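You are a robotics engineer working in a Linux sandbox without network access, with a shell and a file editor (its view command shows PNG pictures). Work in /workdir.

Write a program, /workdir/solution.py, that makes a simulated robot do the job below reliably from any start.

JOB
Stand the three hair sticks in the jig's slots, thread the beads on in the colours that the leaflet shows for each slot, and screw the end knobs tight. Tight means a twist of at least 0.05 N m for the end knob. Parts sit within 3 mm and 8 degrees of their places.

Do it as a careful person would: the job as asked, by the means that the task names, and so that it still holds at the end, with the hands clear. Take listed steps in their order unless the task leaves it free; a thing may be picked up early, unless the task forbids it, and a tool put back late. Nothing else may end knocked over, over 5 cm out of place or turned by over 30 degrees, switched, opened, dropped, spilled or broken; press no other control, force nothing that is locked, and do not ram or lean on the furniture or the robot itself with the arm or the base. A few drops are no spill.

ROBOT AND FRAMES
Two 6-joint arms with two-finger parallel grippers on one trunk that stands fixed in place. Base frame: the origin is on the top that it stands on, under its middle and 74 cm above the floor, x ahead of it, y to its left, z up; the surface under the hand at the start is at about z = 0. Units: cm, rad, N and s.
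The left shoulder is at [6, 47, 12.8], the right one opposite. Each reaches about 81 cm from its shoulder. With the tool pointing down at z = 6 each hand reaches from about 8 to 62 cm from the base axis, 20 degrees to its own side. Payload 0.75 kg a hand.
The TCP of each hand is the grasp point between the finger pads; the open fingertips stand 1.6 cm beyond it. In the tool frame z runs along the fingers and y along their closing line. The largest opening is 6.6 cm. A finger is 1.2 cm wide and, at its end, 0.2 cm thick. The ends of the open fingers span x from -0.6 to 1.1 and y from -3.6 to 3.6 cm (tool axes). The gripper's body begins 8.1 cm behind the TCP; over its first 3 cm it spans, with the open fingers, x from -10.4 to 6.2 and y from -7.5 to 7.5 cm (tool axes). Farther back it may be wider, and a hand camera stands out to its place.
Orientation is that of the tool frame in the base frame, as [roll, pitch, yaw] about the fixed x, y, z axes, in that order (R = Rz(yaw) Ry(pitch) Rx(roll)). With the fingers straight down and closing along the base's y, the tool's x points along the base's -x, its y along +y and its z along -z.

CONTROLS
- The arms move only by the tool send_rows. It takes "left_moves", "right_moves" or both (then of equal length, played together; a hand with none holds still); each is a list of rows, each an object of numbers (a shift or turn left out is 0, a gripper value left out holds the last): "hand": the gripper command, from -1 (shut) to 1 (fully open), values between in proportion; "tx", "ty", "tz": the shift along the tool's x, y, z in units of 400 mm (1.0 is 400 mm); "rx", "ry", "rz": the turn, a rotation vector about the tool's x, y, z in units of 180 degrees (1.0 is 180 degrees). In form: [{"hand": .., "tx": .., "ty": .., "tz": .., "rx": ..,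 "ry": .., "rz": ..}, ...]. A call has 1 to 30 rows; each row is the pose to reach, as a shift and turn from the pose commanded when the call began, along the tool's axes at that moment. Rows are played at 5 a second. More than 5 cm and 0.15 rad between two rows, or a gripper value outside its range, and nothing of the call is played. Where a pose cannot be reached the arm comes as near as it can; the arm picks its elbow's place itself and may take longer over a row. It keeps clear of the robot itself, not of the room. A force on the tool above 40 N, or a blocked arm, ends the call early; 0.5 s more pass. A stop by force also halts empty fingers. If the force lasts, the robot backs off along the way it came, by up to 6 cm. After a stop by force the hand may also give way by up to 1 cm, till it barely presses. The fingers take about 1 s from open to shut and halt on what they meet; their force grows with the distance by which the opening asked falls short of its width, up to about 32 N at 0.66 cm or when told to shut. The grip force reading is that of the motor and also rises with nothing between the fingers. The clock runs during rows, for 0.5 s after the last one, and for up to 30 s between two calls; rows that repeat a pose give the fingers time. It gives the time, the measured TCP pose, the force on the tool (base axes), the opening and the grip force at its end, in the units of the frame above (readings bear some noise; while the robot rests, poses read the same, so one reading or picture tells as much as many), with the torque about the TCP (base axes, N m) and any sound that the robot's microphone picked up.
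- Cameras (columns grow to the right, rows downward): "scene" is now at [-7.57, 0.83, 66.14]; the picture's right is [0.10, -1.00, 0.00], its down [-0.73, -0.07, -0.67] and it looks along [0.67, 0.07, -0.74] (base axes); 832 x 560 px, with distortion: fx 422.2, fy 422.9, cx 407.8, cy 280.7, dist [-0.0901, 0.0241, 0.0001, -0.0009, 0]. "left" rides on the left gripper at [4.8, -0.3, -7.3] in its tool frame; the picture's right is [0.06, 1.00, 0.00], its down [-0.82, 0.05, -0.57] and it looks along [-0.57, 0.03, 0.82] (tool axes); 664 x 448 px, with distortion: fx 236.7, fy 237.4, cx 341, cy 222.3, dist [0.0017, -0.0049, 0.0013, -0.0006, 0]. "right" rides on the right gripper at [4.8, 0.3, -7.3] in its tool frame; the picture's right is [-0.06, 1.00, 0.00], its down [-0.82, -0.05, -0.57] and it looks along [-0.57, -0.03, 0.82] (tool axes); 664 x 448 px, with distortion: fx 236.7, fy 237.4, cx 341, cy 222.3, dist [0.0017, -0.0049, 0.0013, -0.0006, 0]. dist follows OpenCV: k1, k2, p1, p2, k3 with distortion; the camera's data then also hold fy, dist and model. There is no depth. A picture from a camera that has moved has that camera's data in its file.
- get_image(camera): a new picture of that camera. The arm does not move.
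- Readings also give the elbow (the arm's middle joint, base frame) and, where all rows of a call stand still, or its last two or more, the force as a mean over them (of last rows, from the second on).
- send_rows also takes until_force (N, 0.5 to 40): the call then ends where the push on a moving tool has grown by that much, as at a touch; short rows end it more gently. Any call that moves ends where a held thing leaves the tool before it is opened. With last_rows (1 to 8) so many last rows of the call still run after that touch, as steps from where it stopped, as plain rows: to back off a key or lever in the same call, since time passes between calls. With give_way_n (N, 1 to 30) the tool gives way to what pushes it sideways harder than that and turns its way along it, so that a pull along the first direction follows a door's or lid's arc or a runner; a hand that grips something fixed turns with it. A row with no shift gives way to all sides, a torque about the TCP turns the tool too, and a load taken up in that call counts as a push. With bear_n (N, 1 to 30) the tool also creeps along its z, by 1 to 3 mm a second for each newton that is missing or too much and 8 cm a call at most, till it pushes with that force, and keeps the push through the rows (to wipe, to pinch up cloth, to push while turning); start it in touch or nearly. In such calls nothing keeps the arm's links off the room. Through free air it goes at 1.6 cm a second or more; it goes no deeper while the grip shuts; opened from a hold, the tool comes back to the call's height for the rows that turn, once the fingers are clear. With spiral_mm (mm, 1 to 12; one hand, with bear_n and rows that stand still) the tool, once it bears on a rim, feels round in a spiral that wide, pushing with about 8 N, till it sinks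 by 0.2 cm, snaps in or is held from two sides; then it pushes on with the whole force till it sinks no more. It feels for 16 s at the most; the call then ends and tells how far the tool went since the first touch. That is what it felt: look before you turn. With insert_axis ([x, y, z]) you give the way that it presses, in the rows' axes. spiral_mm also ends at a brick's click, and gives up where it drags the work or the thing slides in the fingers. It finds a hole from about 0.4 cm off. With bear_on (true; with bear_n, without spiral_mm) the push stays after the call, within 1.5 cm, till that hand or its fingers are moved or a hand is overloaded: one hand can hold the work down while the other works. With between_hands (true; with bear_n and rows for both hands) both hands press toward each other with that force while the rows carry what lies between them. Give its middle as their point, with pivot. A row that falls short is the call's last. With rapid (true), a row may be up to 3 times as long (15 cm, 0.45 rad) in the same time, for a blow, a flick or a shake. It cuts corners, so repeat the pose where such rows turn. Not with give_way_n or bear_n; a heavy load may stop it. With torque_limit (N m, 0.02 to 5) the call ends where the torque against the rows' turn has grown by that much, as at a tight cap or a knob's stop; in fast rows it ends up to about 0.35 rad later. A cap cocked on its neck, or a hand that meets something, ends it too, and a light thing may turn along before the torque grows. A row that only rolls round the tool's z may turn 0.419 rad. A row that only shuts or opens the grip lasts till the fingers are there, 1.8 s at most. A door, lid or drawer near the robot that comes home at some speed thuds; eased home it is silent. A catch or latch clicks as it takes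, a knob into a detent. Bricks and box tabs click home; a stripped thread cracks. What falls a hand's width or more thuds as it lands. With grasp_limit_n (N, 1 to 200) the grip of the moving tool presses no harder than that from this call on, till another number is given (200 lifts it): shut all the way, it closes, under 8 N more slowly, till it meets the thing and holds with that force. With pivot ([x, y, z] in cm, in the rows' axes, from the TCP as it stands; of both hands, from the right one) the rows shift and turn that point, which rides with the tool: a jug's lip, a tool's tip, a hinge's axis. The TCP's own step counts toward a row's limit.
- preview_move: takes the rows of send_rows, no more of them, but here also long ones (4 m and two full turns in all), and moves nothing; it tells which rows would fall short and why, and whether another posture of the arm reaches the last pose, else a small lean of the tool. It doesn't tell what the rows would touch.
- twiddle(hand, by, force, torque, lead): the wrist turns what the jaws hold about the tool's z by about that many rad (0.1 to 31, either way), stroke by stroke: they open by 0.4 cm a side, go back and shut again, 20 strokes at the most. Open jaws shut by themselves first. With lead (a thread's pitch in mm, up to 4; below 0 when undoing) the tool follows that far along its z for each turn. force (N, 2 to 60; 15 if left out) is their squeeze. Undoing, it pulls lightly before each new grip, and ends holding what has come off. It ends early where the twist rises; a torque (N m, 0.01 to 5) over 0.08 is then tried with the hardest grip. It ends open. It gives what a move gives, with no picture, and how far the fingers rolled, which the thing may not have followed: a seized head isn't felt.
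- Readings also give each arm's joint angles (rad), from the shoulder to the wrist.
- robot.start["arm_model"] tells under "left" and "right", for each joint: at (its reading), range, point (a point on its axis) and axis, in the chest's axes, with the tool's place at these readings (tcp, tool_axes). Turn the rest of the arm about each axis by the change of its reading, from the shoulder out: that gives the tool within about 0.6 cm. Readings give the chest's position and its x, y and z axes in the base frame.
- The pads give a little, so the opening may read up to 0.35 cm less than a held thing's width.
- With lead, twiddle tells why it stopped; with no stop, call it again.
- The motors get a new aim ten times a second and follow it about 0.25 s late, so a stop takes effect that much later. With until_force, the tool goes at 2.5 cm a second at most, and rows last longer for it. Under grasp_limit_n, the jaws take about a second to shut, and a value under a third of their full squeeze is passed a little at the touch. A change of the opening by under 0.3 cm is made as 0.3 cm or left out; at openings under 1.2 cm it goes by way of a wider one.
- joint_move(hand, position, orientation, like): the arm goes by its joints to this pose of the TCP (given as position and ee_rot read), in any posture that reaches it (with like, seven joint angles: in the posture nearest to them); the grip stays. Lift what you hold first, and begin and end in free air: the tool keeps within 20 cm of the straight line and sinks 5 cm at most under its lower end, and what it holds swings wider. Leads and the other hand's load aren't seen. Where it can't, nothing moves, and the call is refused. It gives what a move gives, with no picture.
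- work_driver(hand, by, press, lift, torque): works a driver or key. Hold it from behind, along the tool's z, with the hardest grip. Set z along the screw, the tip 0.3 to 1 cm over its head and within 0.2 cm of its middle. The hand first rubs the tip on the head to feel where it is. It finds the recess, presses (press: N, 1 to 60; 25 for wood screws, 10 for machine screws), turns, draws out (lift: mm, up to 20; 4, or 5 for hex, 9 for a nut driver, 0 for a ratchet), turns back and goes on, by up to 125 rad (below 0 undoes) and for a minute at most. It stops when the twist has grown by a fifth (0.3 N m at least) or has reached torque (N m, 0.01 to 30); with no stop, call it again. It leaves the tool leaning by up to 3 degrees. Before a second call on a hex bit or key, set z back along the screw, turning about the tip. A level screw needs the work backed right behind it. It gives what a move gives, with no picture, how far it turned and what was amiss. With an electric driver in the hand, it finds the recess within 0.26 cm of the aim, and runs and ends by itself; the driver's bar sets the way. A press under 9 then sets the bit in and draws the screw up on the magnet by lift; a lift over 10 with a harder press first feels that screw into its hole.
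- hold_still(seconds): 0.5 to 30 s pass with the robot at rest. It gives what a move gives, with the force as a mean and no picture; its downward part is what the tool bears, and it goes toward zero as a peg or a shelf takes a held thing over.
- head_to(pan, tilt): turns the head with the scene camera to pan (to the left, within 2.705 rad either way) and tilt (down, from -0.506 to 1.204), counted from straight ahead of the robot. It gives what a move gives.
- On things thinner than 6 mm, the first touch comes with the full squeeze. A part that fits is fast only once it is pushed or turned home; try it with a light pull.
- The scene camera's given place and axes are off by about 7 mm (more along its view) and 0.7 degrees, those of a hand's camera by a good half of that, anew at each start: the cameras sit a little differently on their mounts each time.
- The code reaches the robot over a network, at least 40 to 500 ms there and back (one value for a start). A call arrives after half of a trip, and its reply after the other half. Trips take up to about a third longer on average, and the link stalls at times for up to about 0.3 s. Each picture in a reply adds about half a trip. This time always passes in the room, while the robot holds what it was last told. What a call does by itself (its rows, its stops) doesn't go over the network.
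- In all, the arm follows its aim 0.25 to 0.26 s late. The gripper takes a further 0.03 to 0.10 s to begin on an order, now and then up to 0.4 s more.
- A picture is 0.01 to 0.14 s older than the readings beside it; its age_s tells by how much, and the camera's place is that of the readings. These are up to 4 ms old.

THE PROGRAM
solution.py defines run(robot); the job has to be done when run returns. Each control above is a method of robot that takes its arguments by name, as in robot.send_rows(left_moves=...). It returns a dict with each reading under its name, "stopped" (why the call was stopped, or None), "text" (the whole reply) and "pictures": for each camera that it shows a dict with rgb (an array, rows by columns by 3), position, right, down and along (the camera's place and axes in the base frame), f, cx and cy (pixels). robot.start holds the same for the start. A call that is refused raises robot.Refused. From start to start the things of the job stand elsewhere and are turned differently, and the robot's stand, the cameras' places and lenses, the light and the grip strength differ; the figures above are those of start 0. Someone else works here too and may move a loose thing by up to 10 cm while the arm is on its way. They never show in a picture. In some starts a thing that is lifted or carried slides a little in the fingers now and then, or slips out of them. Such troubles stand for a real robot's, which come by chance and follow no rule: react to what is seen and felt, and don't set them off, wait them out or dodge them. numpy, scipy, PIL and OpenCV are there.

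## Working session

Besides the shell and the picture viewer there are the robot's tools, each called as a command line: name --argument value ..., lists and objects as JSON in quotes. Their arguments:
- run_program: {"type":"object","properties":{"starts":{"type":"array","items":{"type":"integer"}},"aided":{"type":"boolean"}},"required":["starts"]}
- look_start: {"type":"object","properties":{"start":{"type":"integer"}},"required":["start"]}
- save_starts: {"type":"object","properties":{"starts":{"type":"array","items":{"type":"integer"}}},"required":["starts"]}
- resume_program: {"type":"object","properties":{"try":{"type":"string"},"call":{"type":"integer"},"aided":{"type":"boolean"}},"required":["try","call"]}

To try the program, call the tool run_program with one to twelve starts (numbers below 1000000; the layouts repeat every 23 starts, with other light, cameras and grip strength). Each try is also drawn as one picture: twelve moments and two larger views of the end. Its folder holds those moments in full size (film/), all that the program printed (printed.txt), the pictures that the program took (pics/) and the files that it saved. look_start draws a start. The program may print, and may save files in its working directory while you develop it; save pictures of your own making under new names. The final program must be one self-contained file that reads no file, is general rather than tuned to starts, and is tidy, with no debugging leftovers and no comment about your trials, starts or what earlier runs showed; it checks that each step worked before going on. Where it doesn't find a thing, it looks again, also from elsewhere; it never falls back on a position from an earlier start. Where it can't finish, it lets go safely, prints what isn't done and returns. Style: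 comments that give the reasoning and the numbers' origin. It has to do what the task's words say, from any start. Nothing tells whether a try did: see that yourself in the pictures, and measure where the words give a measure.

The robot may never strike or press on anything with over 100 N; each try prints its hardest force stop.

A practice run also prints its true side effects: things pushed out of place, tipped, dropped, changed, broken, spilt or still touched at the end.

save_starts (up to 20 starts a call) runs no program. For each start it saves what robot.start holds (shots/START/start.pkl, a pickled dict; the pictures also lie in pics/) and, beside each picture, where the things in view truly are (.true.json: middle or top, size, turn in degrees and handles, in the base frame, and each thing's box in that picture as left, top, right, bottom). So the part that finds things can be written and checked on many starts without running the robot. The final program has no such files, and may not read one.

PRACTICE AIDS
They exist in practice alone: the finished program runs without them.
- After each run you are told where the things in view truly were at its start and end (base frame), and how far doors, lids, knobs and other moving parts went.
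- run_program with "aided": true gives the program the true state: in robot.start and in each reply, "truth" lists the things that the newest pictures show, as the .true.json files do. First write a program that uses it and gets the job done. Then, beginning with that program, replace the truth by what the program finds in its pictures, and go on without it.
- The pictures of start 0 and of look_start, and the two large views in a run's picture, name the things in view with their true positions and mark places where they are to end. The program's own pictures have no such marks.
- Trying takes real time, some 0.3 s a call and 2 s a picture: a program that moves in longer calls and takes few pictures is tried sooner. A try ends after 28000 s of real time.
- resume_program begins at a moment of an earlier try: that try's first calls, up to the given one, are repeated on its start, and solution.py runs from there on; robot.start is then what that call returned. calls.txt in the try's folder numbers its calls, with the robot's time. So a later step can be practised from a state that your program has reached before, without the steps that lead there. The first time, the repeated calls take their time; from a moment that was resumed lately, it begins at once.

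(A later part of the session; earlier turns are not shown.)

```bash
cd /workdir; cat src/s7_job.py src/s7b_leaflet.py src/s8_sticks.py
```

```text
# ---------------------------------------------------------------- the robot at the table

CLEAR_ROW = 95          # the middle row of the part of a hand's picture that the fingers leave free
# Views of the jig from which an arm learns its joint zeros: x and y by the jig, distance, yaw, lean.
JIG_VIEWS = {"left": [(0, 0, 31, 0, 0), (0, 6, 27, -0.9, 0), (-1, 15, 28, 0, 0), (-1, 2, 25, -0.3, 0.35),
                      (0, -13, 27, 0, 0), (0, -3, 25, 0.8, 0), (-1, 0, 20, 0, 0)],
             "right": [(0, 0, 36, 1.1, 0.3), (0, 0, 32, 0.3, 0.3), (0, -2, 30, 1.7, 0.3), (0, 0, 42, 0.7, 0),
                       (0, -3, 26, 1.1, 0.5), (0, 0, 34, -0.2, 0.4)]}


def note(*words):
    print(*words)


def back(tool, distance):
    return tool @ pose(position=(0, 0, -distance))


class Bench:
    """Looking, moving about, and learning where the large things are."""

    def __init__(self, robot):
        self.robot = robot
        self.left, self.right = self.arms = Arm(robot, "left"), Arm(robot, "right")
        self.room = Room(self.arms)
        self.gains = {"scene": 1, "left": 1, "right": 1}
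        self.jig = self.leaflet = None
        self.calibrated, self.parked = set(), set()
        self.load = ()                      # points of what is carried, in the tool frame

    def look(self, arm=None):
        """A picture from a hand's camera, or from the head's."""
        name = arm.side if arm else "scene"
        view = View(self.robot.get_image(camera=name)["pictures"][name])
        view.image *= self.gains[name]
        if arm:
            view.q, view.camera = arm.q, arm.tool() @ arm.mount
            mask_fingers(view, arm.mount, arm.width)
        return view

    def travel(self, arm, goal, opening=None, without=(), margin=1.5):
        """Goes to a tool pose by a way that is clear of everything known; the other arm waits aside."""
        for other in self.arms:
            if other is not arm:
                self.park(other)
        self.parked.discard(arm)
        self.drive(arm, goal, opening, without, margin)

    def drive(self, arm, goal, opening=None, without=(), margin=1.5):
        q = arm.solve(goal)
        if not arm.in_step and self.room.clearance(arm, [arm.q], arm.width, self.load, without) > 2:
            arm.get_in_step()
        path = None if q is None else self.room.route(
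            arm, q, max(arm.width, opening or 0), self.load, without, margin)
        if path is None:
            raise Trouble(f"no clear way for the {arm.side} hand to {goal[:3, 3].round(1)}")
        arm.follow(path, opening=opening)

    def park(self, arm):
        """High beside its shoulder an arm hides nothing from the head."""
        if arm not in self.parked:
            self.drive(arm, pointing_down(arm.shoulder * [1, 1, 0] + ((14, 4, 30) if arm is self.left else (18, 12, 28))))
            self.parked.add(arm)

    def vantage(self, arm, target, distance, yaw=0.0, lean=0.0, margin=3.0):
        """A tool pose that shows target above the fingers, leaning over to it if it is far."""
        eye = arm.mount[:3, 3]
        sight = eye + distance * arm.mount[:3, :3] @ unit([0, (CLEAR_ROW - 224) / 237, 1])
        axis = unit(np.cross(np.subtract(target, arm.shoulder), UP))
        for angle in np.r_[np.arange(lean, 0.9, 0.07), np.arange(lean, -0.6, -0.07)]:
            rotation = turn(axis * angle) @ pointing_down((0, 0, 0), yaw)[:3, :3]
            tool = pose(rotation, target - rotation @ sight)
            q = arm.solve(tool)
            if q is not None and q[2] > LEAST_ELBOW + 0.15 and self.room.clearance(arm, [q], FULL_OPENING) > margin:
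                return tool
        return None

    def look_at(self, arm, target, distance, yaw=0.0, lean=0.0, margin=3.0):
        tool = self.vantage(arm, target, distance, yaw, lean, margin)
        if tool is None:
            return None
        self.travel(arm, tool, FULL_OPENING, margin=margin)
        return self.look(arm)

    def overview(self, pan=0.33, tilt=0.95):
        for arm in self.arms:
            self.park(arm)
        self.robot.head_to(pan=pan, tilt=tilt)
        return self.look()

    def searches(self):
        """Ever wider looks: by the head, then by the left hand from above, from three sides in turn."""
        for yaw in (0, -1.6, 1.6):
            for pan, tilt in ((0.33, 0.95), (0.8, 1.15), (-0.4, 1.15)):
                yield self.overview(pan, tilt)
            for x, y in ((3, 0), (8, 20), (6, -20), (-12, -8), (-12, 14), (-12, -28), (0, 32), (-22, -5)):
                yield self.look_at(self.left, apply(self.jig, (x, y, 0)), 26, yaw)

    def free_spot(self, arm, placing, room):
        """The nearest spot with so much room round it, well in the left hand's reach, and a yaw for it.

        placing(spot, yaw) is the tool pose that sets the load down there."""
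        low = np.vstack([cloud[cloud[:, 2] < 6, :2] for cloud in self.room.things.values()])
        spots = apply(self.jig, [(x, y, 0) for x in range(-22, 10, 2) for y in range(-24, 22, 2)])[:, :2]
        for spot in sorted(spots, key=lambda spot: norm(spot - arm.tool()[:2, 3])):
            if 32 < norm(spot - self.left.shoulder[:2]) < 51 and spot[0] > 14 and norm(low - spot).min() > room:
                for yaw in heading(spot - arm.shoulder[:2]) + np.array([0, 0.6, -0.6]):
                    path = [arm.solve(back(placing(spot, yaw), distance)) for distance in (0, 2.5, 5)]
                    if all(q is not None for q in path) and self.room.clearance(arm, path, 3.0, self.load) > 1:
                        return spot, yaw
        raise Trouble("there is no free spot to set things down")

    def face_jig(self):
        """Turns the head to the jig. Returns where its camera then is."""
        self.robot.head_to(pan=heading(self.jig[:3, 3]) - 0.15, tilt=0.95)
        return self.look().camera[:3, 3]

    def prepare(self):
        """Clears the head's view and finds the jig and the leaflets in it. Returns that view."""
        for arm in self.arms:
            found = fit_mount(arm, View(self.robot.start["pictures"][arm.side]))
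            arm.get_in_step()
            arm.follow(self.room.lift(arm, arm.q, 28))
            self.park(arm)
            if not (found or fit_mount(arm, View(self.robot.get_image(camera=arm.side)["pictures"][arm.side]))):
                note("mount doubtful", arm.side)
                arm.mount_spread = 0.3
        for pan, tilt in ((0.33, 0.95), (0.1, 0.9), (0.55, 0.9), (-0.3, 0.95)):
            view = self.overview(pan, tilt)
            score, jig = find_jig(view, (12, 58, -25, 45), np.radians(range(-60, 61, 3)))
            fit = Fit(jig_edges, [(view, view.camera)], jig, [0.3, 0.3, 0, 0, 0, 0.03], (4, 2, 1.5))
            if score > 0.4 and fit.support > 0.6:
                break
        else:
            raise Trouble("the jig was not found")
        self.set_jig(fit.frame)
        self.gains["scene"] = white_balance(view, self.jig)
        view.image *= self.gains["scene"]
        # Each kit's leaflet stands behind it; the next kit is to the right, and nothing of it is 10 cm high.
        self.leaflet, other = (find_leaflet(view, self.jig @ flat(16, y, 0)).frame for y in (0, -55))
        card = on_sheet(*np.meshgrid(np.linspace(-0.5, 0.5, 28) * SHEET[0], np.linspace(0, 1, 20) * SHEET[1])).reshape(-1, 3)
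        self.room.things.update({"leaflet": apply(self.leaflet, card), "other leaflet": apply(other, card),
                                 "other kit": box_points(other @ flat(-19, -2, 0), (17, 19, 10), 2)})
        return view

    def set_jig(self, frame):
        self.jig = flat(*frame[:2, 3], heading(frame[:, 0]))
        self.room.things.update(plate=box_points(self.jig, PLATE), block=box_points(self.jig, BLOCK))

    def calibrate(self, arm):
        """Views the jig from several postures. Returns the views, which also show the table round it."""
        calibration, views = Calibration(arm, self.jig), []
        for x, y, distance, yaw, lean in JIG_VIEWS[arm.side]:
            view = self.look_at(arm, apply(self.jig, (x, y, 2)), distance, yaw, lean,
                                3.0 if calibration.sightings else 4.9)
            if view:
                views.append(view)
                calibration.add(view)
        note("calibrated", len(views), len(calibration.sightings), np.degrees(arm.zero), calibration.values[6:9], calibration.errors(calibration.values)[15:].std())
        if len(calibration.sightings) < 3:
            raise Trouble(f"the {arm.side} camera did not find the jig")
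        self.gains[arm.side] = 1
        for view in views:
            view.camera = arm.tool(view.q) @ arm.mount
        self.gains[arm.side] = np.median([white_balance(view, self.jig) for view in views], 0)
        for view in views:
            view.image *= self.gains[arm.side]
        self.calibrated.add(arm)
        return views

    def drift(self, view):
        """The small correction that takes the left arm's idea of the base frame to the jig's."""
        tcp = pose(position=(view.camera @ inverse(self.left.mount))[:3, 3])
        fit = Fit(jig_edges, [(view, view.camera)], self.jig, [0.2] * 3 + [0.005] * 3, (6, 3, 1.5, 1.5), pivot=tcp)
        note("drift", fit.support, fit.count, six_of(inverse(tcp) @ self.jig @ inverse(fit.frame) @ tcp) * [10, 10, 10, 57, 57, 57])
        if fit.support < 0.6 or fit.count < 60:
            raise Trouble("the jig is not where it was")
        return self.jig @ inverse(fit.frame)


# ---------------------------------------------------------------- reading the leaflet

LAYERS = 4
# The printed colours as log(red / green) and log(blue / green) against the paper.
INKS = {"white": (0.04, -0.07), "pink": (0.86, 0.29), "yellow": (0.27, -0.97), "green": (-0.53, -0.43), "blue": (-0.27, 0.52)}


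def read_drawing(view, leaflet):
    """The beads of slots 1 to 3, from the bottom up, in the drawing of the finished sticks; or None.

    The drawing is in the leaflet's lowest row, with slot 1 (one dot) on the left. Its sticks are
    found by what does not depend on the beads: a brass knob and collar over a black blade."""
    cell = 0.04
    across, up = np.meshgrid(np.arange(-1.5, 11.5, cell), np.arange(14, 4, -cell))
    panel = sample(view.image, view.project(apply(leaflet, on_sheet(across, up))))
    paper = blurred(cv2.morphologyEx(blurred(panel, 2), cv2.MORPH_CLOSE, np.ones((1, 31))), 6)
    panel = blurred(panel / (paper + 1) * 200, 1.5)
    light, brass = np.clip(panel.mean(2) / 100 - 0.7, 0, 1), np.clip(np.minimum(-tones(panel)[..., 1] / 0.6, panel[..., 0] / 80), 0, 1)
    best = 0.0, None
    for pitch in np.arange(2.3, 3.0, 0.05) / cell:          # between the sticks; the other sizes go with it
        def at(image, down, aside=0.0):
            return shifted(np.float32(image), (down * pitch, aside * pitch))

        cues = [at(brass, 0), at(brass, 1), at(light, -0.23), 1 - at(brass, 1.2), 1 - at(light, 1.25), 1 - at(light, 1.55),
                *(at(light, 1.35, side) for side in (-0.17, 0.17))]
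        stick = blurred(np.prod(cues, 0), 2)
        for drop in np.arange(0.04, 0.18, 0.02):
            score = np.min([at(stick, k * drop, k) for k in range(3)], 0)
            if score.max() > best[0]:
                best = score.max(), (np.unravel_index(score.argmax(), score.shape), pitch, drop)
    if best[0] < 0.1:
        return None
    (row, column), pitch, drop = best[1]
    spots = [[(column + k * pitch, row + (k * drop + 0.235 + 0.194 * above) * pitch) for above in range(LAYERS)[::-1]]
             for k in range(3)]
    hues = tones(sample(panel, spots))[..., :2]
    gaps = norm(hues[:, :, None] - np.array(list(INKS.values())))
    note("leaflet", best[0], pitch * cell, drop, gaps.min(2).max())
    return [[list(INKS)[k] for k in beads] for beads in gaps.argmin(2)] if gaps.min(2).max() < 0.35 else None


def read_leaflet(bench):
    """Reads the drawing with the left hand's camera, from one place after another till two readings agree."""
    readings = []
    for distance, yaw, lean in ((17, 0, 0.5), (20, 0, 0.4), (18, -0.4, 0.5), (18, 0.4, 0.5), (23, 0, 0.3), (16, -0.2, 0.4)):
        view = bench.look_at(bench.left, apply(bench.leaflet, on_sheet(5, 9)), distance, yaw, lean)
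        reading = view and read_drawing(view, bench.leaflet)
        if reading and reading in readings:
            return reading
        readings.append(reading)
    raise Trouble("the leaflet could not be read")


# ---------------------------------------------------------------- standing the sticks

SEAT = 1.2              # the height of a slot's floor


def stick_points(spot, radius=0.3, top=16.4):
    return np.vstack([post_points(*spot[:2], radius, top), post_points(*spot[:2], 0.7, 11.2)[:18]])


def find_collar(view, stick, reach):
    """Shifts a standing stick to the roundest brass spot near its collar. Gives a score to 0.5 too."""
    collar, cell = apply(stick, (0, 0, COLLAR)), 0.05
    box = around(collar, reach + 1.2)
    brass = brassiness(from_above(view, collar[2], box, cell)[0])
    score = blurred(brass, 0.4 / cell) - 0.7 * blurred(brass, 0.8 / cell)
    shifts = np.moveaxis(np.indices(score.shape), 0, -1) * cell + box[::2] - collar[:2]
    best = np.unravel_index((score * np.exp(-0.25 * (norm(shifts) / reach) ** 2)).argmax(), score.shape)
    return moved(stick, np.r_[shifts[best], 0]), score[best]


def find_point(views, mount, held):
    """Swings the held stick about its collar till the blade's outline lies on the edges.

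    The blade is a mirror and fades into any one background, but it stays put in all the views."""
    def evidence(pixels, normals):
        change = np.array([norm(np.sqrt(sample(view.image, pixels + 0.8 * normals) + 8)
                                - np.sqrt(sample(view.image, pixels - 0.8 * normals) + 8)) for view in views])
        return (change / (change + 1)).mean(0)

    view, frame = views[0], inverse(mount) @ held
    points, pixels, normals = solid_edges([BLADE], spacing=1.0, held=True)(view, frame)
    points, pixels, normals = select(points[:, 2] < 5, points, pixels, normals)
    lever, end = 1 - points[:, 2:] / COLLAR, points[:, 2] < 1.3
    along, across = (view.project(points + lever * way, frame) - pixels for way in 0.1 * held[:2, :3])
    shifts = np.array(list(itertools.product(np.arange(-0.7, 0.7, 0.02), np.arange(-0.2, 0.21, 0.02))))
    trials = pixels + 10 * (shifts[:, :1, None] * along + shifts[:, 1:, None] * across)
    # The long sides fit at any shift along the blade; the point is where they end.
    found, beyond = evidence(trials, normals), evidence(trials[:, end] + 4 * unit(along[0]), normals[end])
    score = found[:, ~end].mean(1) + (found[:, end] - beyond).mean(1)
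    collar, point = apply(held, (0, 0, COLLAR)), held[:3, 3] + np.r_[shifts[score.argmax()], 0]
    note("point", shifts[score.argmax()], score.max())
    return pose(swing(held[:3, 2], collar - point) @ held[:3, :3], point)


def blade_width(view, stick):
    """The direction across the blade that the head's picture shows, and the blade's width that way.

    The blade is the one narrow stripe near its expected place that hides the mat's blue."""
    across, gap = unit(np.cross(UP, (inverse(stick) @ view.camera[:, 3])[:3])), 0.025
    along, offsets, stripes = np.linspace(1.5, 7, 25)[:, None], np.arange(-3.2, 3.2, gap), []
    for slope in np.arange(-0.15, 0.15, 0.006):
        points = along[..., None] * UP + (offsets + slope * (along - 4.5))[..., None] * across
        blue = sample(view.image, view.project(apply(stick, points))) @ [-1, 0, 1]
        mat = 0.9 * np.percentile(blue, 80)
        hidden = np.float32(np.clip((mat - blue) / (mat + 10), 0, 1))
        stripes.append(cv2.morphologyEx(hidden, cv2.MORPH_TOPHAT, np.ones((1, int(1.25 / gap)))))
    score = ndimage.gaussian_filter1d(np.mean(stripes, 1) ** 3, 0.3 / gap, axis=1) * (np.abs(offsets) < 1.8)
    best, middle = np.unravel_index(score.argmax(), score.shape)
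    return across, gap * np.median(stripes[best][:, np.abs(offsets - offsets[middle]) < 0.65].sum(1))


class Sticks:
    """Takes the sticks from their rack, by the collar, and stands them in the slots."""

    def __init__(self, bench):
        self.bench, self.arm, self.room = bench, bench.left, bench.room
        self.rack, self.racked = None, []
        self.held = None                    # the pose in the tool frame of the stick being carried

    def find(self, view):
        score, self.rack = find_rack(view, (12, 58, -5, 56))
        note("rack", score, self.rack[:2, 3], heading(self.rack[:, 0]))
        if score < 0.3:
            return False
        self.room.things.update({"rack foot": box_points(self.rack, (8.2, 3.2, 1.0)),
                                 "rack": box_points(self.rack, (7.4, 1.6, 5.6))})
        self.racked = [0, 1, 2]
        for k in self.racked:
            self.room.things["racked", k] = stick_points(apply(self.rack, [(k - 1) * RACK_PITCH, 0, 0]))
        return True

    def sight(self, stick, reach):
        """The pose of a standing stick whose collar is within reach of where it is expected."""
        view = self.bench.look(self.arm)
        stick, brass = find_collar(view, stick, reach)
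        fit = Fit(solid_edges(BRASS_WORK, COLLAR_RIM), [(view, view.camera)], stick, [0.1, 0.1, 0.08, 0.04, 0.04, 0],
                  (12, 5, 3, 1.5), brass_inside, stick @ pose(position=(0, 0, COLLAR)))
        note("stick", fit.support, fit.count, brass, apply(fit.frame, (0, 0, COLLAR)), fit.frame[:3, 2])
        if fit.support < 0.2 or brass < 0.15:
            raise Trouble("no stick is where it should be")
        return fit.frame

    def pick(self):
        bench, arm, k = self.bench, self.arm, self.racked[0]
        row = heading(self.rack[:, 0])
        yaw = row - np.copysign(0.35, row)     # the fingers close across the row, the camera looks a little past it
        stick = pose(position=apply(self.rack, [(k - 1) * RACK_PITCH, 0, RACK_FLOOR]))

        def above(height):
            level = pointing_down((0, 0, 0), yaw)[:3, :3]
            tool = pose(swing(UP, stick[:3, 2]) @ level, apply(stick, (0, 0, COLLAR)))
            return tool @ pose(position=(-0.2, 0, -0.75 - height))

        bench.travel(arm, above(9), 2.8)
        stick = self.sight(stick, 1.5)
        arm.go(above(8), speed=1)
        arm.go(above(3), speed=1.5)
        stick = self.sight(stick, 0.6)
        arm.go(above(1), speed=0.7)
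        arm.reach(above(0), 0.2, 0.5)
        held = inverse(arm.tool()) @ stick
        arm.grip(0, grasp_limit_n=200)
        note("grip", arm.width, arm.squeeze)
        if not arm.holds(1.2):
            arm.grip(2.8)
            raise Trouble("the fingers missed the stick's collar")
        arm.go(moved(arm.tool(), 6.5 * UP), speed=1.5, free=False)
        del self.room.things["racked", self.racked.pop(0)]
        self.held = moved(held, [0, -apply(held, (0, 0, COLLAR))[1], 0])
        bench.load = apply(self.held, np.arange(0.3, 15)[:, None] * UP)

    def find_turn(self):
        """Rolls the stick before the head's camera; the blade's changing width tells how it is turned."""
        bench, arm = self.bench, self.arm
        eye = bench.face_jig()
        middle = eye + 30 * unit(apply(bench.jig, (-10, -6, 0)) - eye)          # with the bare mat behind it
        bench.travel(arm, back(pointing_down(middle, heading(middle - arm.shoulder), 0.9), 6))
        seen = []
        for roll in arm.command[5] + np.radians(np.arange(-82.5, 83, 15)):
            arm.roll(roll, 0.3)
            seen.append(blade_width(bench.look(), arm.tool() @ self.held))
        across, widths = (np.array(x) for x in zip(*seen))
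        yaws = np.radians(range(180))
        misfit = [np.std(np.ptp(across @ turn(yaw * UP) @ SECTION.T, axis=1) - widths) for yaw in yaws]
        note("turn", int(np.argmin(misfit)), min(misfit), widths)
        if min(misfit) > 0.1:               # the widths themselves scatter by 0.17 over half a turn
            raise Trouble("the blade was not made out")
        self.held = self.held @ flat(0, 0, yaws[np.argmin(misfit)])

    def fit_held(self, views):
        """Fits the brass work in the hand. The stick may have slid along the fingers since last seen."""
        fits = []
        for slide in (0, -0.7, 0.6, -1.4):
            start = moved(self.held, slide * UP)
            fits.append(Fit(solid_edges(BRASS_WORK, COLLAR_RIM, 3, True), [(view, self.arm.mount) for view in views],
                            start, [0.2, 0.1, 0.25, 0.06, 0.04, 0], (28, 10, 4, 2, 1.5), brass_inside,
                            start @ pose(position=(0, 0, COLLAR))))
            if fits[-1].support > 0.65:
                break
        fit = max(fits, key=lambda fit: fit.support)
        note("held", [fit.support for fit in fits], apply(fit.frame, (0, 0, COLLAR)), fit.frame[:3, 3])
        if fit.support < 0.45:
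            raise Trouble("the stick was not made out in the hand")
        return fit.frame

    def measure(self):
        """The dark blade's point shows only against a light ground, so it is carried across the jig."""
        bench, arm, views = self.bench, self.arm, []
        for x in np.linspace(-9, 4, 6):
            bench.travel(arm, pointing_down(apply(bench.jig, (x, 7, 19.5))))
            views.append(bench.look(arm))
        self.held = find_point(views, arm.mount, self.fit_held(views))

    def insert(self, slot):
        """Lowers the blade into a slot, which takes it from 0.15 cm off. Returns whether it is in.

        The soft arm lags its command when the point lands beside the slot."""
        bench, arm = self.bench, self.arm
        mouth = bench.jig @ flat(0, SLOTS[slot], 0, BLOCK[2])
        if (mouth @ inverse(self.held))[:3, 1] @ bench.jig[:3, 1] < 0:
            self.held = self.held @ flat(0, 0, np.pi)

        def at(height, aside=0.0):
            return mouth @ pose(position=(aside, 0, height)) @ inverse(self.held)

        bench.travel(arm, at(2.5))
        arm.go(at(1.5), speed=0.5)
        mouth = inverse(bench.drift(bench.look(arm))) @ mouth
        for aside in (0, 0.12, -0.12, 0.25, -0.25):
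            arm.go(at(0.9, aside), speed=0.5)
            arm.reach(at(0.3, aside), (0.05, 0.05, 0.15), 0.4)
            for height in (-0.35, -0.7):
                arm.go(at(height, aside), speed=0.5, free=False)
            note("  peck", aside, arm.miss(at(-0.7, aside)))
            if arm.miss(at(-0.7, aside))[2] > -0.5:
                for height in (-1.2, -2, -3, -3.7, -4.3):
                    arm.go(at(height, aside), speed=0.5, free=False)
                    if arm.miss(at(height, aside))[2] < -1.5:
                        break
                point = (inverse(mouth) @ arm.tool() @ self.fit_held([bench.look(arm)]))[:3, 3]
                note("  depth", arm.miss(at(height, aside)), point)
                if point[2] < -2 and norm(point[:2]) < 0.8:
                    return True
                break
        arm.go(moved(arm.tool(), (at(2.5)[2, 3] - arm.tool()[2, 3]) * UP), speed=1, free=False)
        return False

    def stand(self, slot):
        bench, arm = self.bench, self.arm
        if self.held is None:
            self.pick()
        else:
            self.measure()
        self.find_turn()
        self.measure()
        if not self.insert(slot):
            raise Trouble("the blade did not go into the slot")
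        arm.grip(2.6)
        self.held = None
        bench.load = ()
        stick = bench.jig @ flat(0, SLOTS[slot], 0, SEAT)
        self.room.things["stood", slot] = stick_points(stick[:3, 3])
        arm.go(moved(arm.tool(), 8.5 * UP), speed=2)
        self.sight(stick, 0.6)
```

```bash
cd /workdir; cat src/s9_parts.py
```

```text
# ---------------------------------------------------------------- beads and knobs on the table

LOOKALIKE = {"yellow": "knob", "knob": "yellow"}
# Tilts of the hand for taking a part, by size: a far part needs the hand to lean outwards, a
# near one inwards. Beyond these the camera or the box opposite it comes down on the table.
TILTS = (0, 0.15, -0.15, 0.3, -0.3, 0.45, -0.45, 0.58, -0.58)


def colour_match(view, frame, kind):
    """How much a part's near side has its kind's colour, 0 to 1; frame is its pose in the camera."""
    eye = inverse(frame)[:3, 3]
    points = np.vstack([ring(0.7, z, 12, heading(eye))[[-1, 0, 1]] for z in (-0.25, 0.25)] + [ring(0.5, 0.55, 6)])
    return float(likeness(np.median(tones(sample(view.image, view.project(points, frame))), 0), kind))


def stances(kind, spot, lying):
    """Poses, 30 degrees apart, in which a part can rest at a spot."""
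    _, width, sides = SHAPES[kind]
    if lying:
        on_side = pose(np.array([[0, 0, 1], [1, 0, 0], [0, 1, 0]]))
        return [flat(*spot, yaw, width / 2) @ on_side for yaw in np.radians(range(0, 360 if kind == "knob" else 180, 30))]
    return [flat(*spot, yaw, BEAD / 2) for yaw in np.radians(range(0, 360 // (sides or 12), 30))]


def fit_part(view, part, slack, reach):
    """Fits a part that rests on the table within slack of its pose."""
    spin = 0.2 if part.sides or not part.upright else 0
    return Fit(part.edges(), [(view, view.camera)], part.frame, [slack, slack, 0.1, 0, 0, spin], (reach, 4, 2, 1.5),
               pivot=pose(position=part.place))


class Stock:
    """Keeps track of the loose parts, and looks for those that are missing."""

    def __init__(self, bench):
        self.bench, self.room, self.parts = bench, bench.room, []

    def enter(self, part):
        self.room.things[part] = post_points(*part.place[:2], 0.85, 1.5)
        if part not in self.parts:
            self.parts.append(part)

    def remove(self, part):
        self.parts.remove(part)
        del self.room.things[part]

    def update(self, views, area=WORK_AREA):
        """Enters what the views show; returns the known parts that they show."""
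        tall, seen = [cloud for name, cloud in self.room.things.items() if not isinstance(name, Part)], []
        for found in find_parts(views, tall, area):
            part = min(self.parts, key=lambda known: norm(known.place - found.place), default=found)
            if norm(part.place - found.place) > 1.3 or part in seen:
                part = found
            elif found.score > part.score:
                part.kind, part.frame, part.score, part.sure = found.kind, found.frame, found.score, False
            self.enter(part)
            seen.append(part)
        return seen

    def choose(self, kind, searches):
        """The likeliest part of a kind. The longer the search, the less likely it has to be."""
        def rank(part):
            doubt = 0.45 - 0.04 * part.score if part.kind == LOOKALIKE.get(kind) and not part.sure else 0
            return (part.score if part.kind == kind else min(doubt, 0.7 * part.score)) * 0.5 ** part.failures

        for enough in np.linspace(0.4, 0.1, 13):
            best = max(self.parts, key=rank, default=None)
            if best and rank(best) > enough:
                return best
            view = next(searches, None)
            if view:
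                note("search", kind, [(part.kind, part.score, part.place[:2]) for part in self.update([view]) if part.kind == kind])
                self.update([view])
        return None

    def identify(self, view, part):
        """Settles from close by what a part is and how it rests. Returns whether it is one at all."""
        best = 0, None, None
        for lying in (False, True):
            for kind in {part.kind, LOOKALIKE.get(part.kind, part.kind)} if best[0] < 0.9 else ():
                fit = max((fit_part(view, Part(kind, frame), 0.3, 14) for frame in stances(kind, part.place[:2], lying)),
                          key=lambda fit: fit.support)
                colour = colour_match(view, inverse(view.camera) @ fit.frame, kind)
                note("  is it", kind, lying, fit.support, fit.count, colour, fit.frame[:3, 3] - part.place, fit.frame[:3, 2])
                if colour > 0.08 and fit.support - 0.03 * lying > best[0]:
                    best = fit.support - 0.03 * lying, kind, fit.frame
        if best[0] < 0.55:
            return False
        part.kind, part.frame, part.score, part.sure = best[1], best[2], 1.0, True
        self.enter(part)
        return True


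class Picker:
    """Picks parts off the table, and moves those that the left hand cannot take upright."""

    def __init__(self, bench, stock):
        self.bench, self.room, self.stock = bench, bench.room, stock
        self.held = None                    # the part in a hand

    @staticmethod
    def grasp(part, yaw, tilt):
        """The tool pose with the part between the fingertips and these just clear of the table."""
        # A knob has to sit on the wrist's axis to be turned, and high, to leave the fingers off the beads.
        x, gap = (0.05, 0.35) if part.kind == "knob" and tilt == 0 else (0.3 + 0.25 * tilt, 0.2 - 0.1 * abs(tilt))
        corner = max((0.79 - x) * np.sin(tilt), (-0.19 - x) * np.sin(tilt))
        depth = (part.place[2] - gap - corner) / np.cos(tilt)
        return pointing_down(part.place, yaw, tilt) @ pose(position=(-x, 0, depth - FINGERTIP))

    def plan(self, arm, part):
        """The yaw and tilt that take a part with the most room and most nearly along its hole, or None."""
        count = (part.sides or 24) if part.upright else 2
        first = heading(part.frame[:, 0 if part.upright else 2])
        liked = heading(part.place - arm.shoulder) + 0.7 * (part.failures // 2) * (-1) ** part.failures
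        ways = []
        for yaw, tilt in itertools.product(wrap(first + np.arange(count) * 2 * np.pi / count), TILTS):
            along = -self.grasp(part, yaw, tilt)[:3, 2] @ part.frame[:3, 2]
            askew = np.arccos(np.clip(along if part.kind == "knob" else abs(along), -1, 1))
            ways.append((2 * (tilt != 0 and part.upright) + 2 * askew + 0.1 * abs(wrap(yaw - liked)), yaw, tilt))
        best = np.inf, None
        for cost, yaw, tilt in sorted(ways):
            path = [arm.solve(back(self.grasp(part, yaw, tilt), distance)) for distance in (0, 3, 6) if cost < best[0]]
            if path and all(q is not None for q in path):
                gap = self.room.clearance(arm, path, part.width + 1.2, without=[part])
                if gap > 0.25 and cost + max(1 - gap, 0) < best[0]:
                    best = cost + max(1 - gap, 0), (yaw, tilt)
        return best[1]

    def approach(self, arm, part, way):
        """Looks at a part from 6 cm off. Returns whether it is there."""
        self.bench.travel(arm, back(self.grasp(part, *way), 6), part.width + 1.2)
        view = self.bench.look(arm)
        part.score = 0.0
        self.stock.update([view], around(part.place, 7))
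        if self.stock.identify(view, part):
            return True
        note("not there", part.kind, part.place, part.score)
        if part.score == 0:                 # it stays listed, so a false find is not tried again and again
            self.room.things[part] = np.empty((0, 3))
        return False

    def pick(self, arm, part, yaw, tilt):
        bench, opening = self.bench, part.width + 1.2
        bench.travel(arm, back(self.grasp(part, yaw, tilt), 5), opening)
        arm.go(back(self.grasp(part, yaw, tilt), 2.5), speed=1.2)
        fit = fit_part(bench.look(arm), part, 0.15, 8)
        note("close", part.kind, fit.support, fit.count, fit.frame[:3, 3] - part.place)
        if fit.support < 0.5:
            raise Trouble(f"the {part.kind} part is no longer in place")
        yaw += turn_vector(fit.frame @ inverse(part.frame))[2]
        part.frame = fit.frame
        tool = self.grasp(part, yaw, tilt)
        arm.reach(back(tool, 1.1), 0.2)
        arm.reach(tool, (0.1, 0.2, 0.13), 0.4)
        held = inverse(arm.tool()) @ part.frame
        arm.grip(0, grasp_limit_n=15)
        note("grip", arm.miss(tool), arm.width, arm.squeeze)
        if not arm.holds(part.width):
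            arm.grip(opening)
            raise Trouble(f"the fingers missed the {part.kind} part")
        if part.kind != "knob" and held[2, 2] > 0:      # a bead is the same either way up
            held = held @ pose(turn([0, np.pi, 0]))
        self.stock.remove(part)
        self.held = Part(part.kind, pose(held[:3, :3], held[:3, 3] * [1, 0, 1]))
        bench.load = [self.held.place]
        arm.go(back(arm.tool(), 3), speed=1.5, free=False)

    def sight_held(self, arm, views):
        """Fits the part between the fingers. If it has slid between the views, the last one counts."""
        part = self.held
        for use, slack in ((views, 1), (views[-1:], 1), (views[-1:], 2.5)):
            fit = Fit(part.edges(True), [(view, arm.mount) for view in use], part.frame,
                      slack * np.array([0.15, 0.04, 0.1, 0.02, 0.06, 0.04]), (10 * slack, 4, 2, 1.5),
                      pivot=pose(position=part.place))
            note("held", fit.support, fit.count, fit.frame[:3, 3], fit.frame[:3, 3] - part.place, fit.frame[:3, 2])
            if fit.support > 0.5:
                part.frame = fit.frame
                return True
        return False

    def setting_down(self, arm, spot, yaw):
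        """The tool pose that sets the held part on a spot of the table, on its foot if possible.

        Let go within 30 degrees of upright it rocks on to its foot; it would tip over at 42."""
        axis = self.held.frame[:3, 2]
        tilt = np.arctan2(-axis[0], -axis[2])
        if abs(tilt) > max(TILTS) + 0.55:
            tilt -= np.copysign(np.pi / 2, tilt)
        tool = pointing_down((0, 0, 0), yaw, np.clip(tilt, min(TILTS), max(TILTS)))
        fingertips = np.vstack([finger_corners(arm.width, side)[:2] for side in (-1, 1)])
        lowest = min(apply(tool @ self.held.frame, self.held.outline)[:, 2].min(), apply(tool, fingertips)[:, 2].min())
        return moved(tool, np.r_[spot - apply(tool, self.held.place)[:2], 0.05 - lowest])

    def put_down(self, arm):
        bench, part = self.bench, self.held
        for _ in range(4):
            spot, yaw = bench.free_spot(arm, lambda spot, yaw: self.setting_down(arm, spot, yaw), 3.5)
            bench.travel(arm, back(self.setting_down(arm, spot, yaw), 5))
            view = bench.look(arm)
            self.sight_held(arm, [view])
            outline = view.project(part.outline * 1.15, inverse(arm.mount) @ part.frame)
            cv2.fillConvexPoly(view.free, cv2.convexHull(np.int32(outline)), 0)
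            if all(norm(other.place[:2] - spot) > 3 for other in self.stock.update([view], around(spot, 5))):
                break
        tool = self.setting_down(arm, spot, yaw)
        arm.go(back(tool, 1.2), speed=1.2)
        arm.reach(tool, (0.3, 0.3, 0.15), 0.4)
        note("put", arm.miss(tool), spot)
        arm.grip(arm.width + 1.3)
        self.held, bench.load = None, ()
        part.frame, part.sure = flat(*spot, yaw, BEAD / 2), True
        self.stock.enter(part)
        arm.go(back(tool, 5), speed=1.5)

    def way_for(self, part):
        """The arm, and its yaw and tilt, for a part. The right arm serves only where the left does not reach."""
        bench = self.bench
        for arm in bench.arms:
            way = self.plan(arm, part)
            if way and arm not in bench.calibrated:
                self.stock.update(bench.calibrate(arm))
                way = self.plan(arm, part)
            if way:
                return arm, way
        return None, None

    def fetch(self, kind):
        """Ends with a part of the kind upright in the left hand."""
        bench, searches = self.bench, self.bench.searches()
        for _ in range(14):
            part = self.stock.choose(kind, searches)
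            if part is None:
                continue
            # How it is turned is seen only from close by; till then any way to it will do for a look.
            for part.frame in stances(part.kind, part.place[:2], False):
                first_arm, way = self.way_for(part)
                if way:
                    break
            note("fetch", kind, part.kind, part.score, part.place[:2], first_arm and first_arm.side, way)
            part.failures += 1
            if not way or not self.approach(first_arm, part, way):
                continue
            arm, way = self.way_for(part)
            if part.kind != kind:
                part.failures = 0
            elif way and (arm is first_arm or self.approach(arm, part, way)):
                self.pick(arm, part, *way)
                if arm is bench.left and way[1] == 0 and part.upright:
                    return
                self.put_down(arm)
        raise Trouble(f"no {kind} part could be taken")
```

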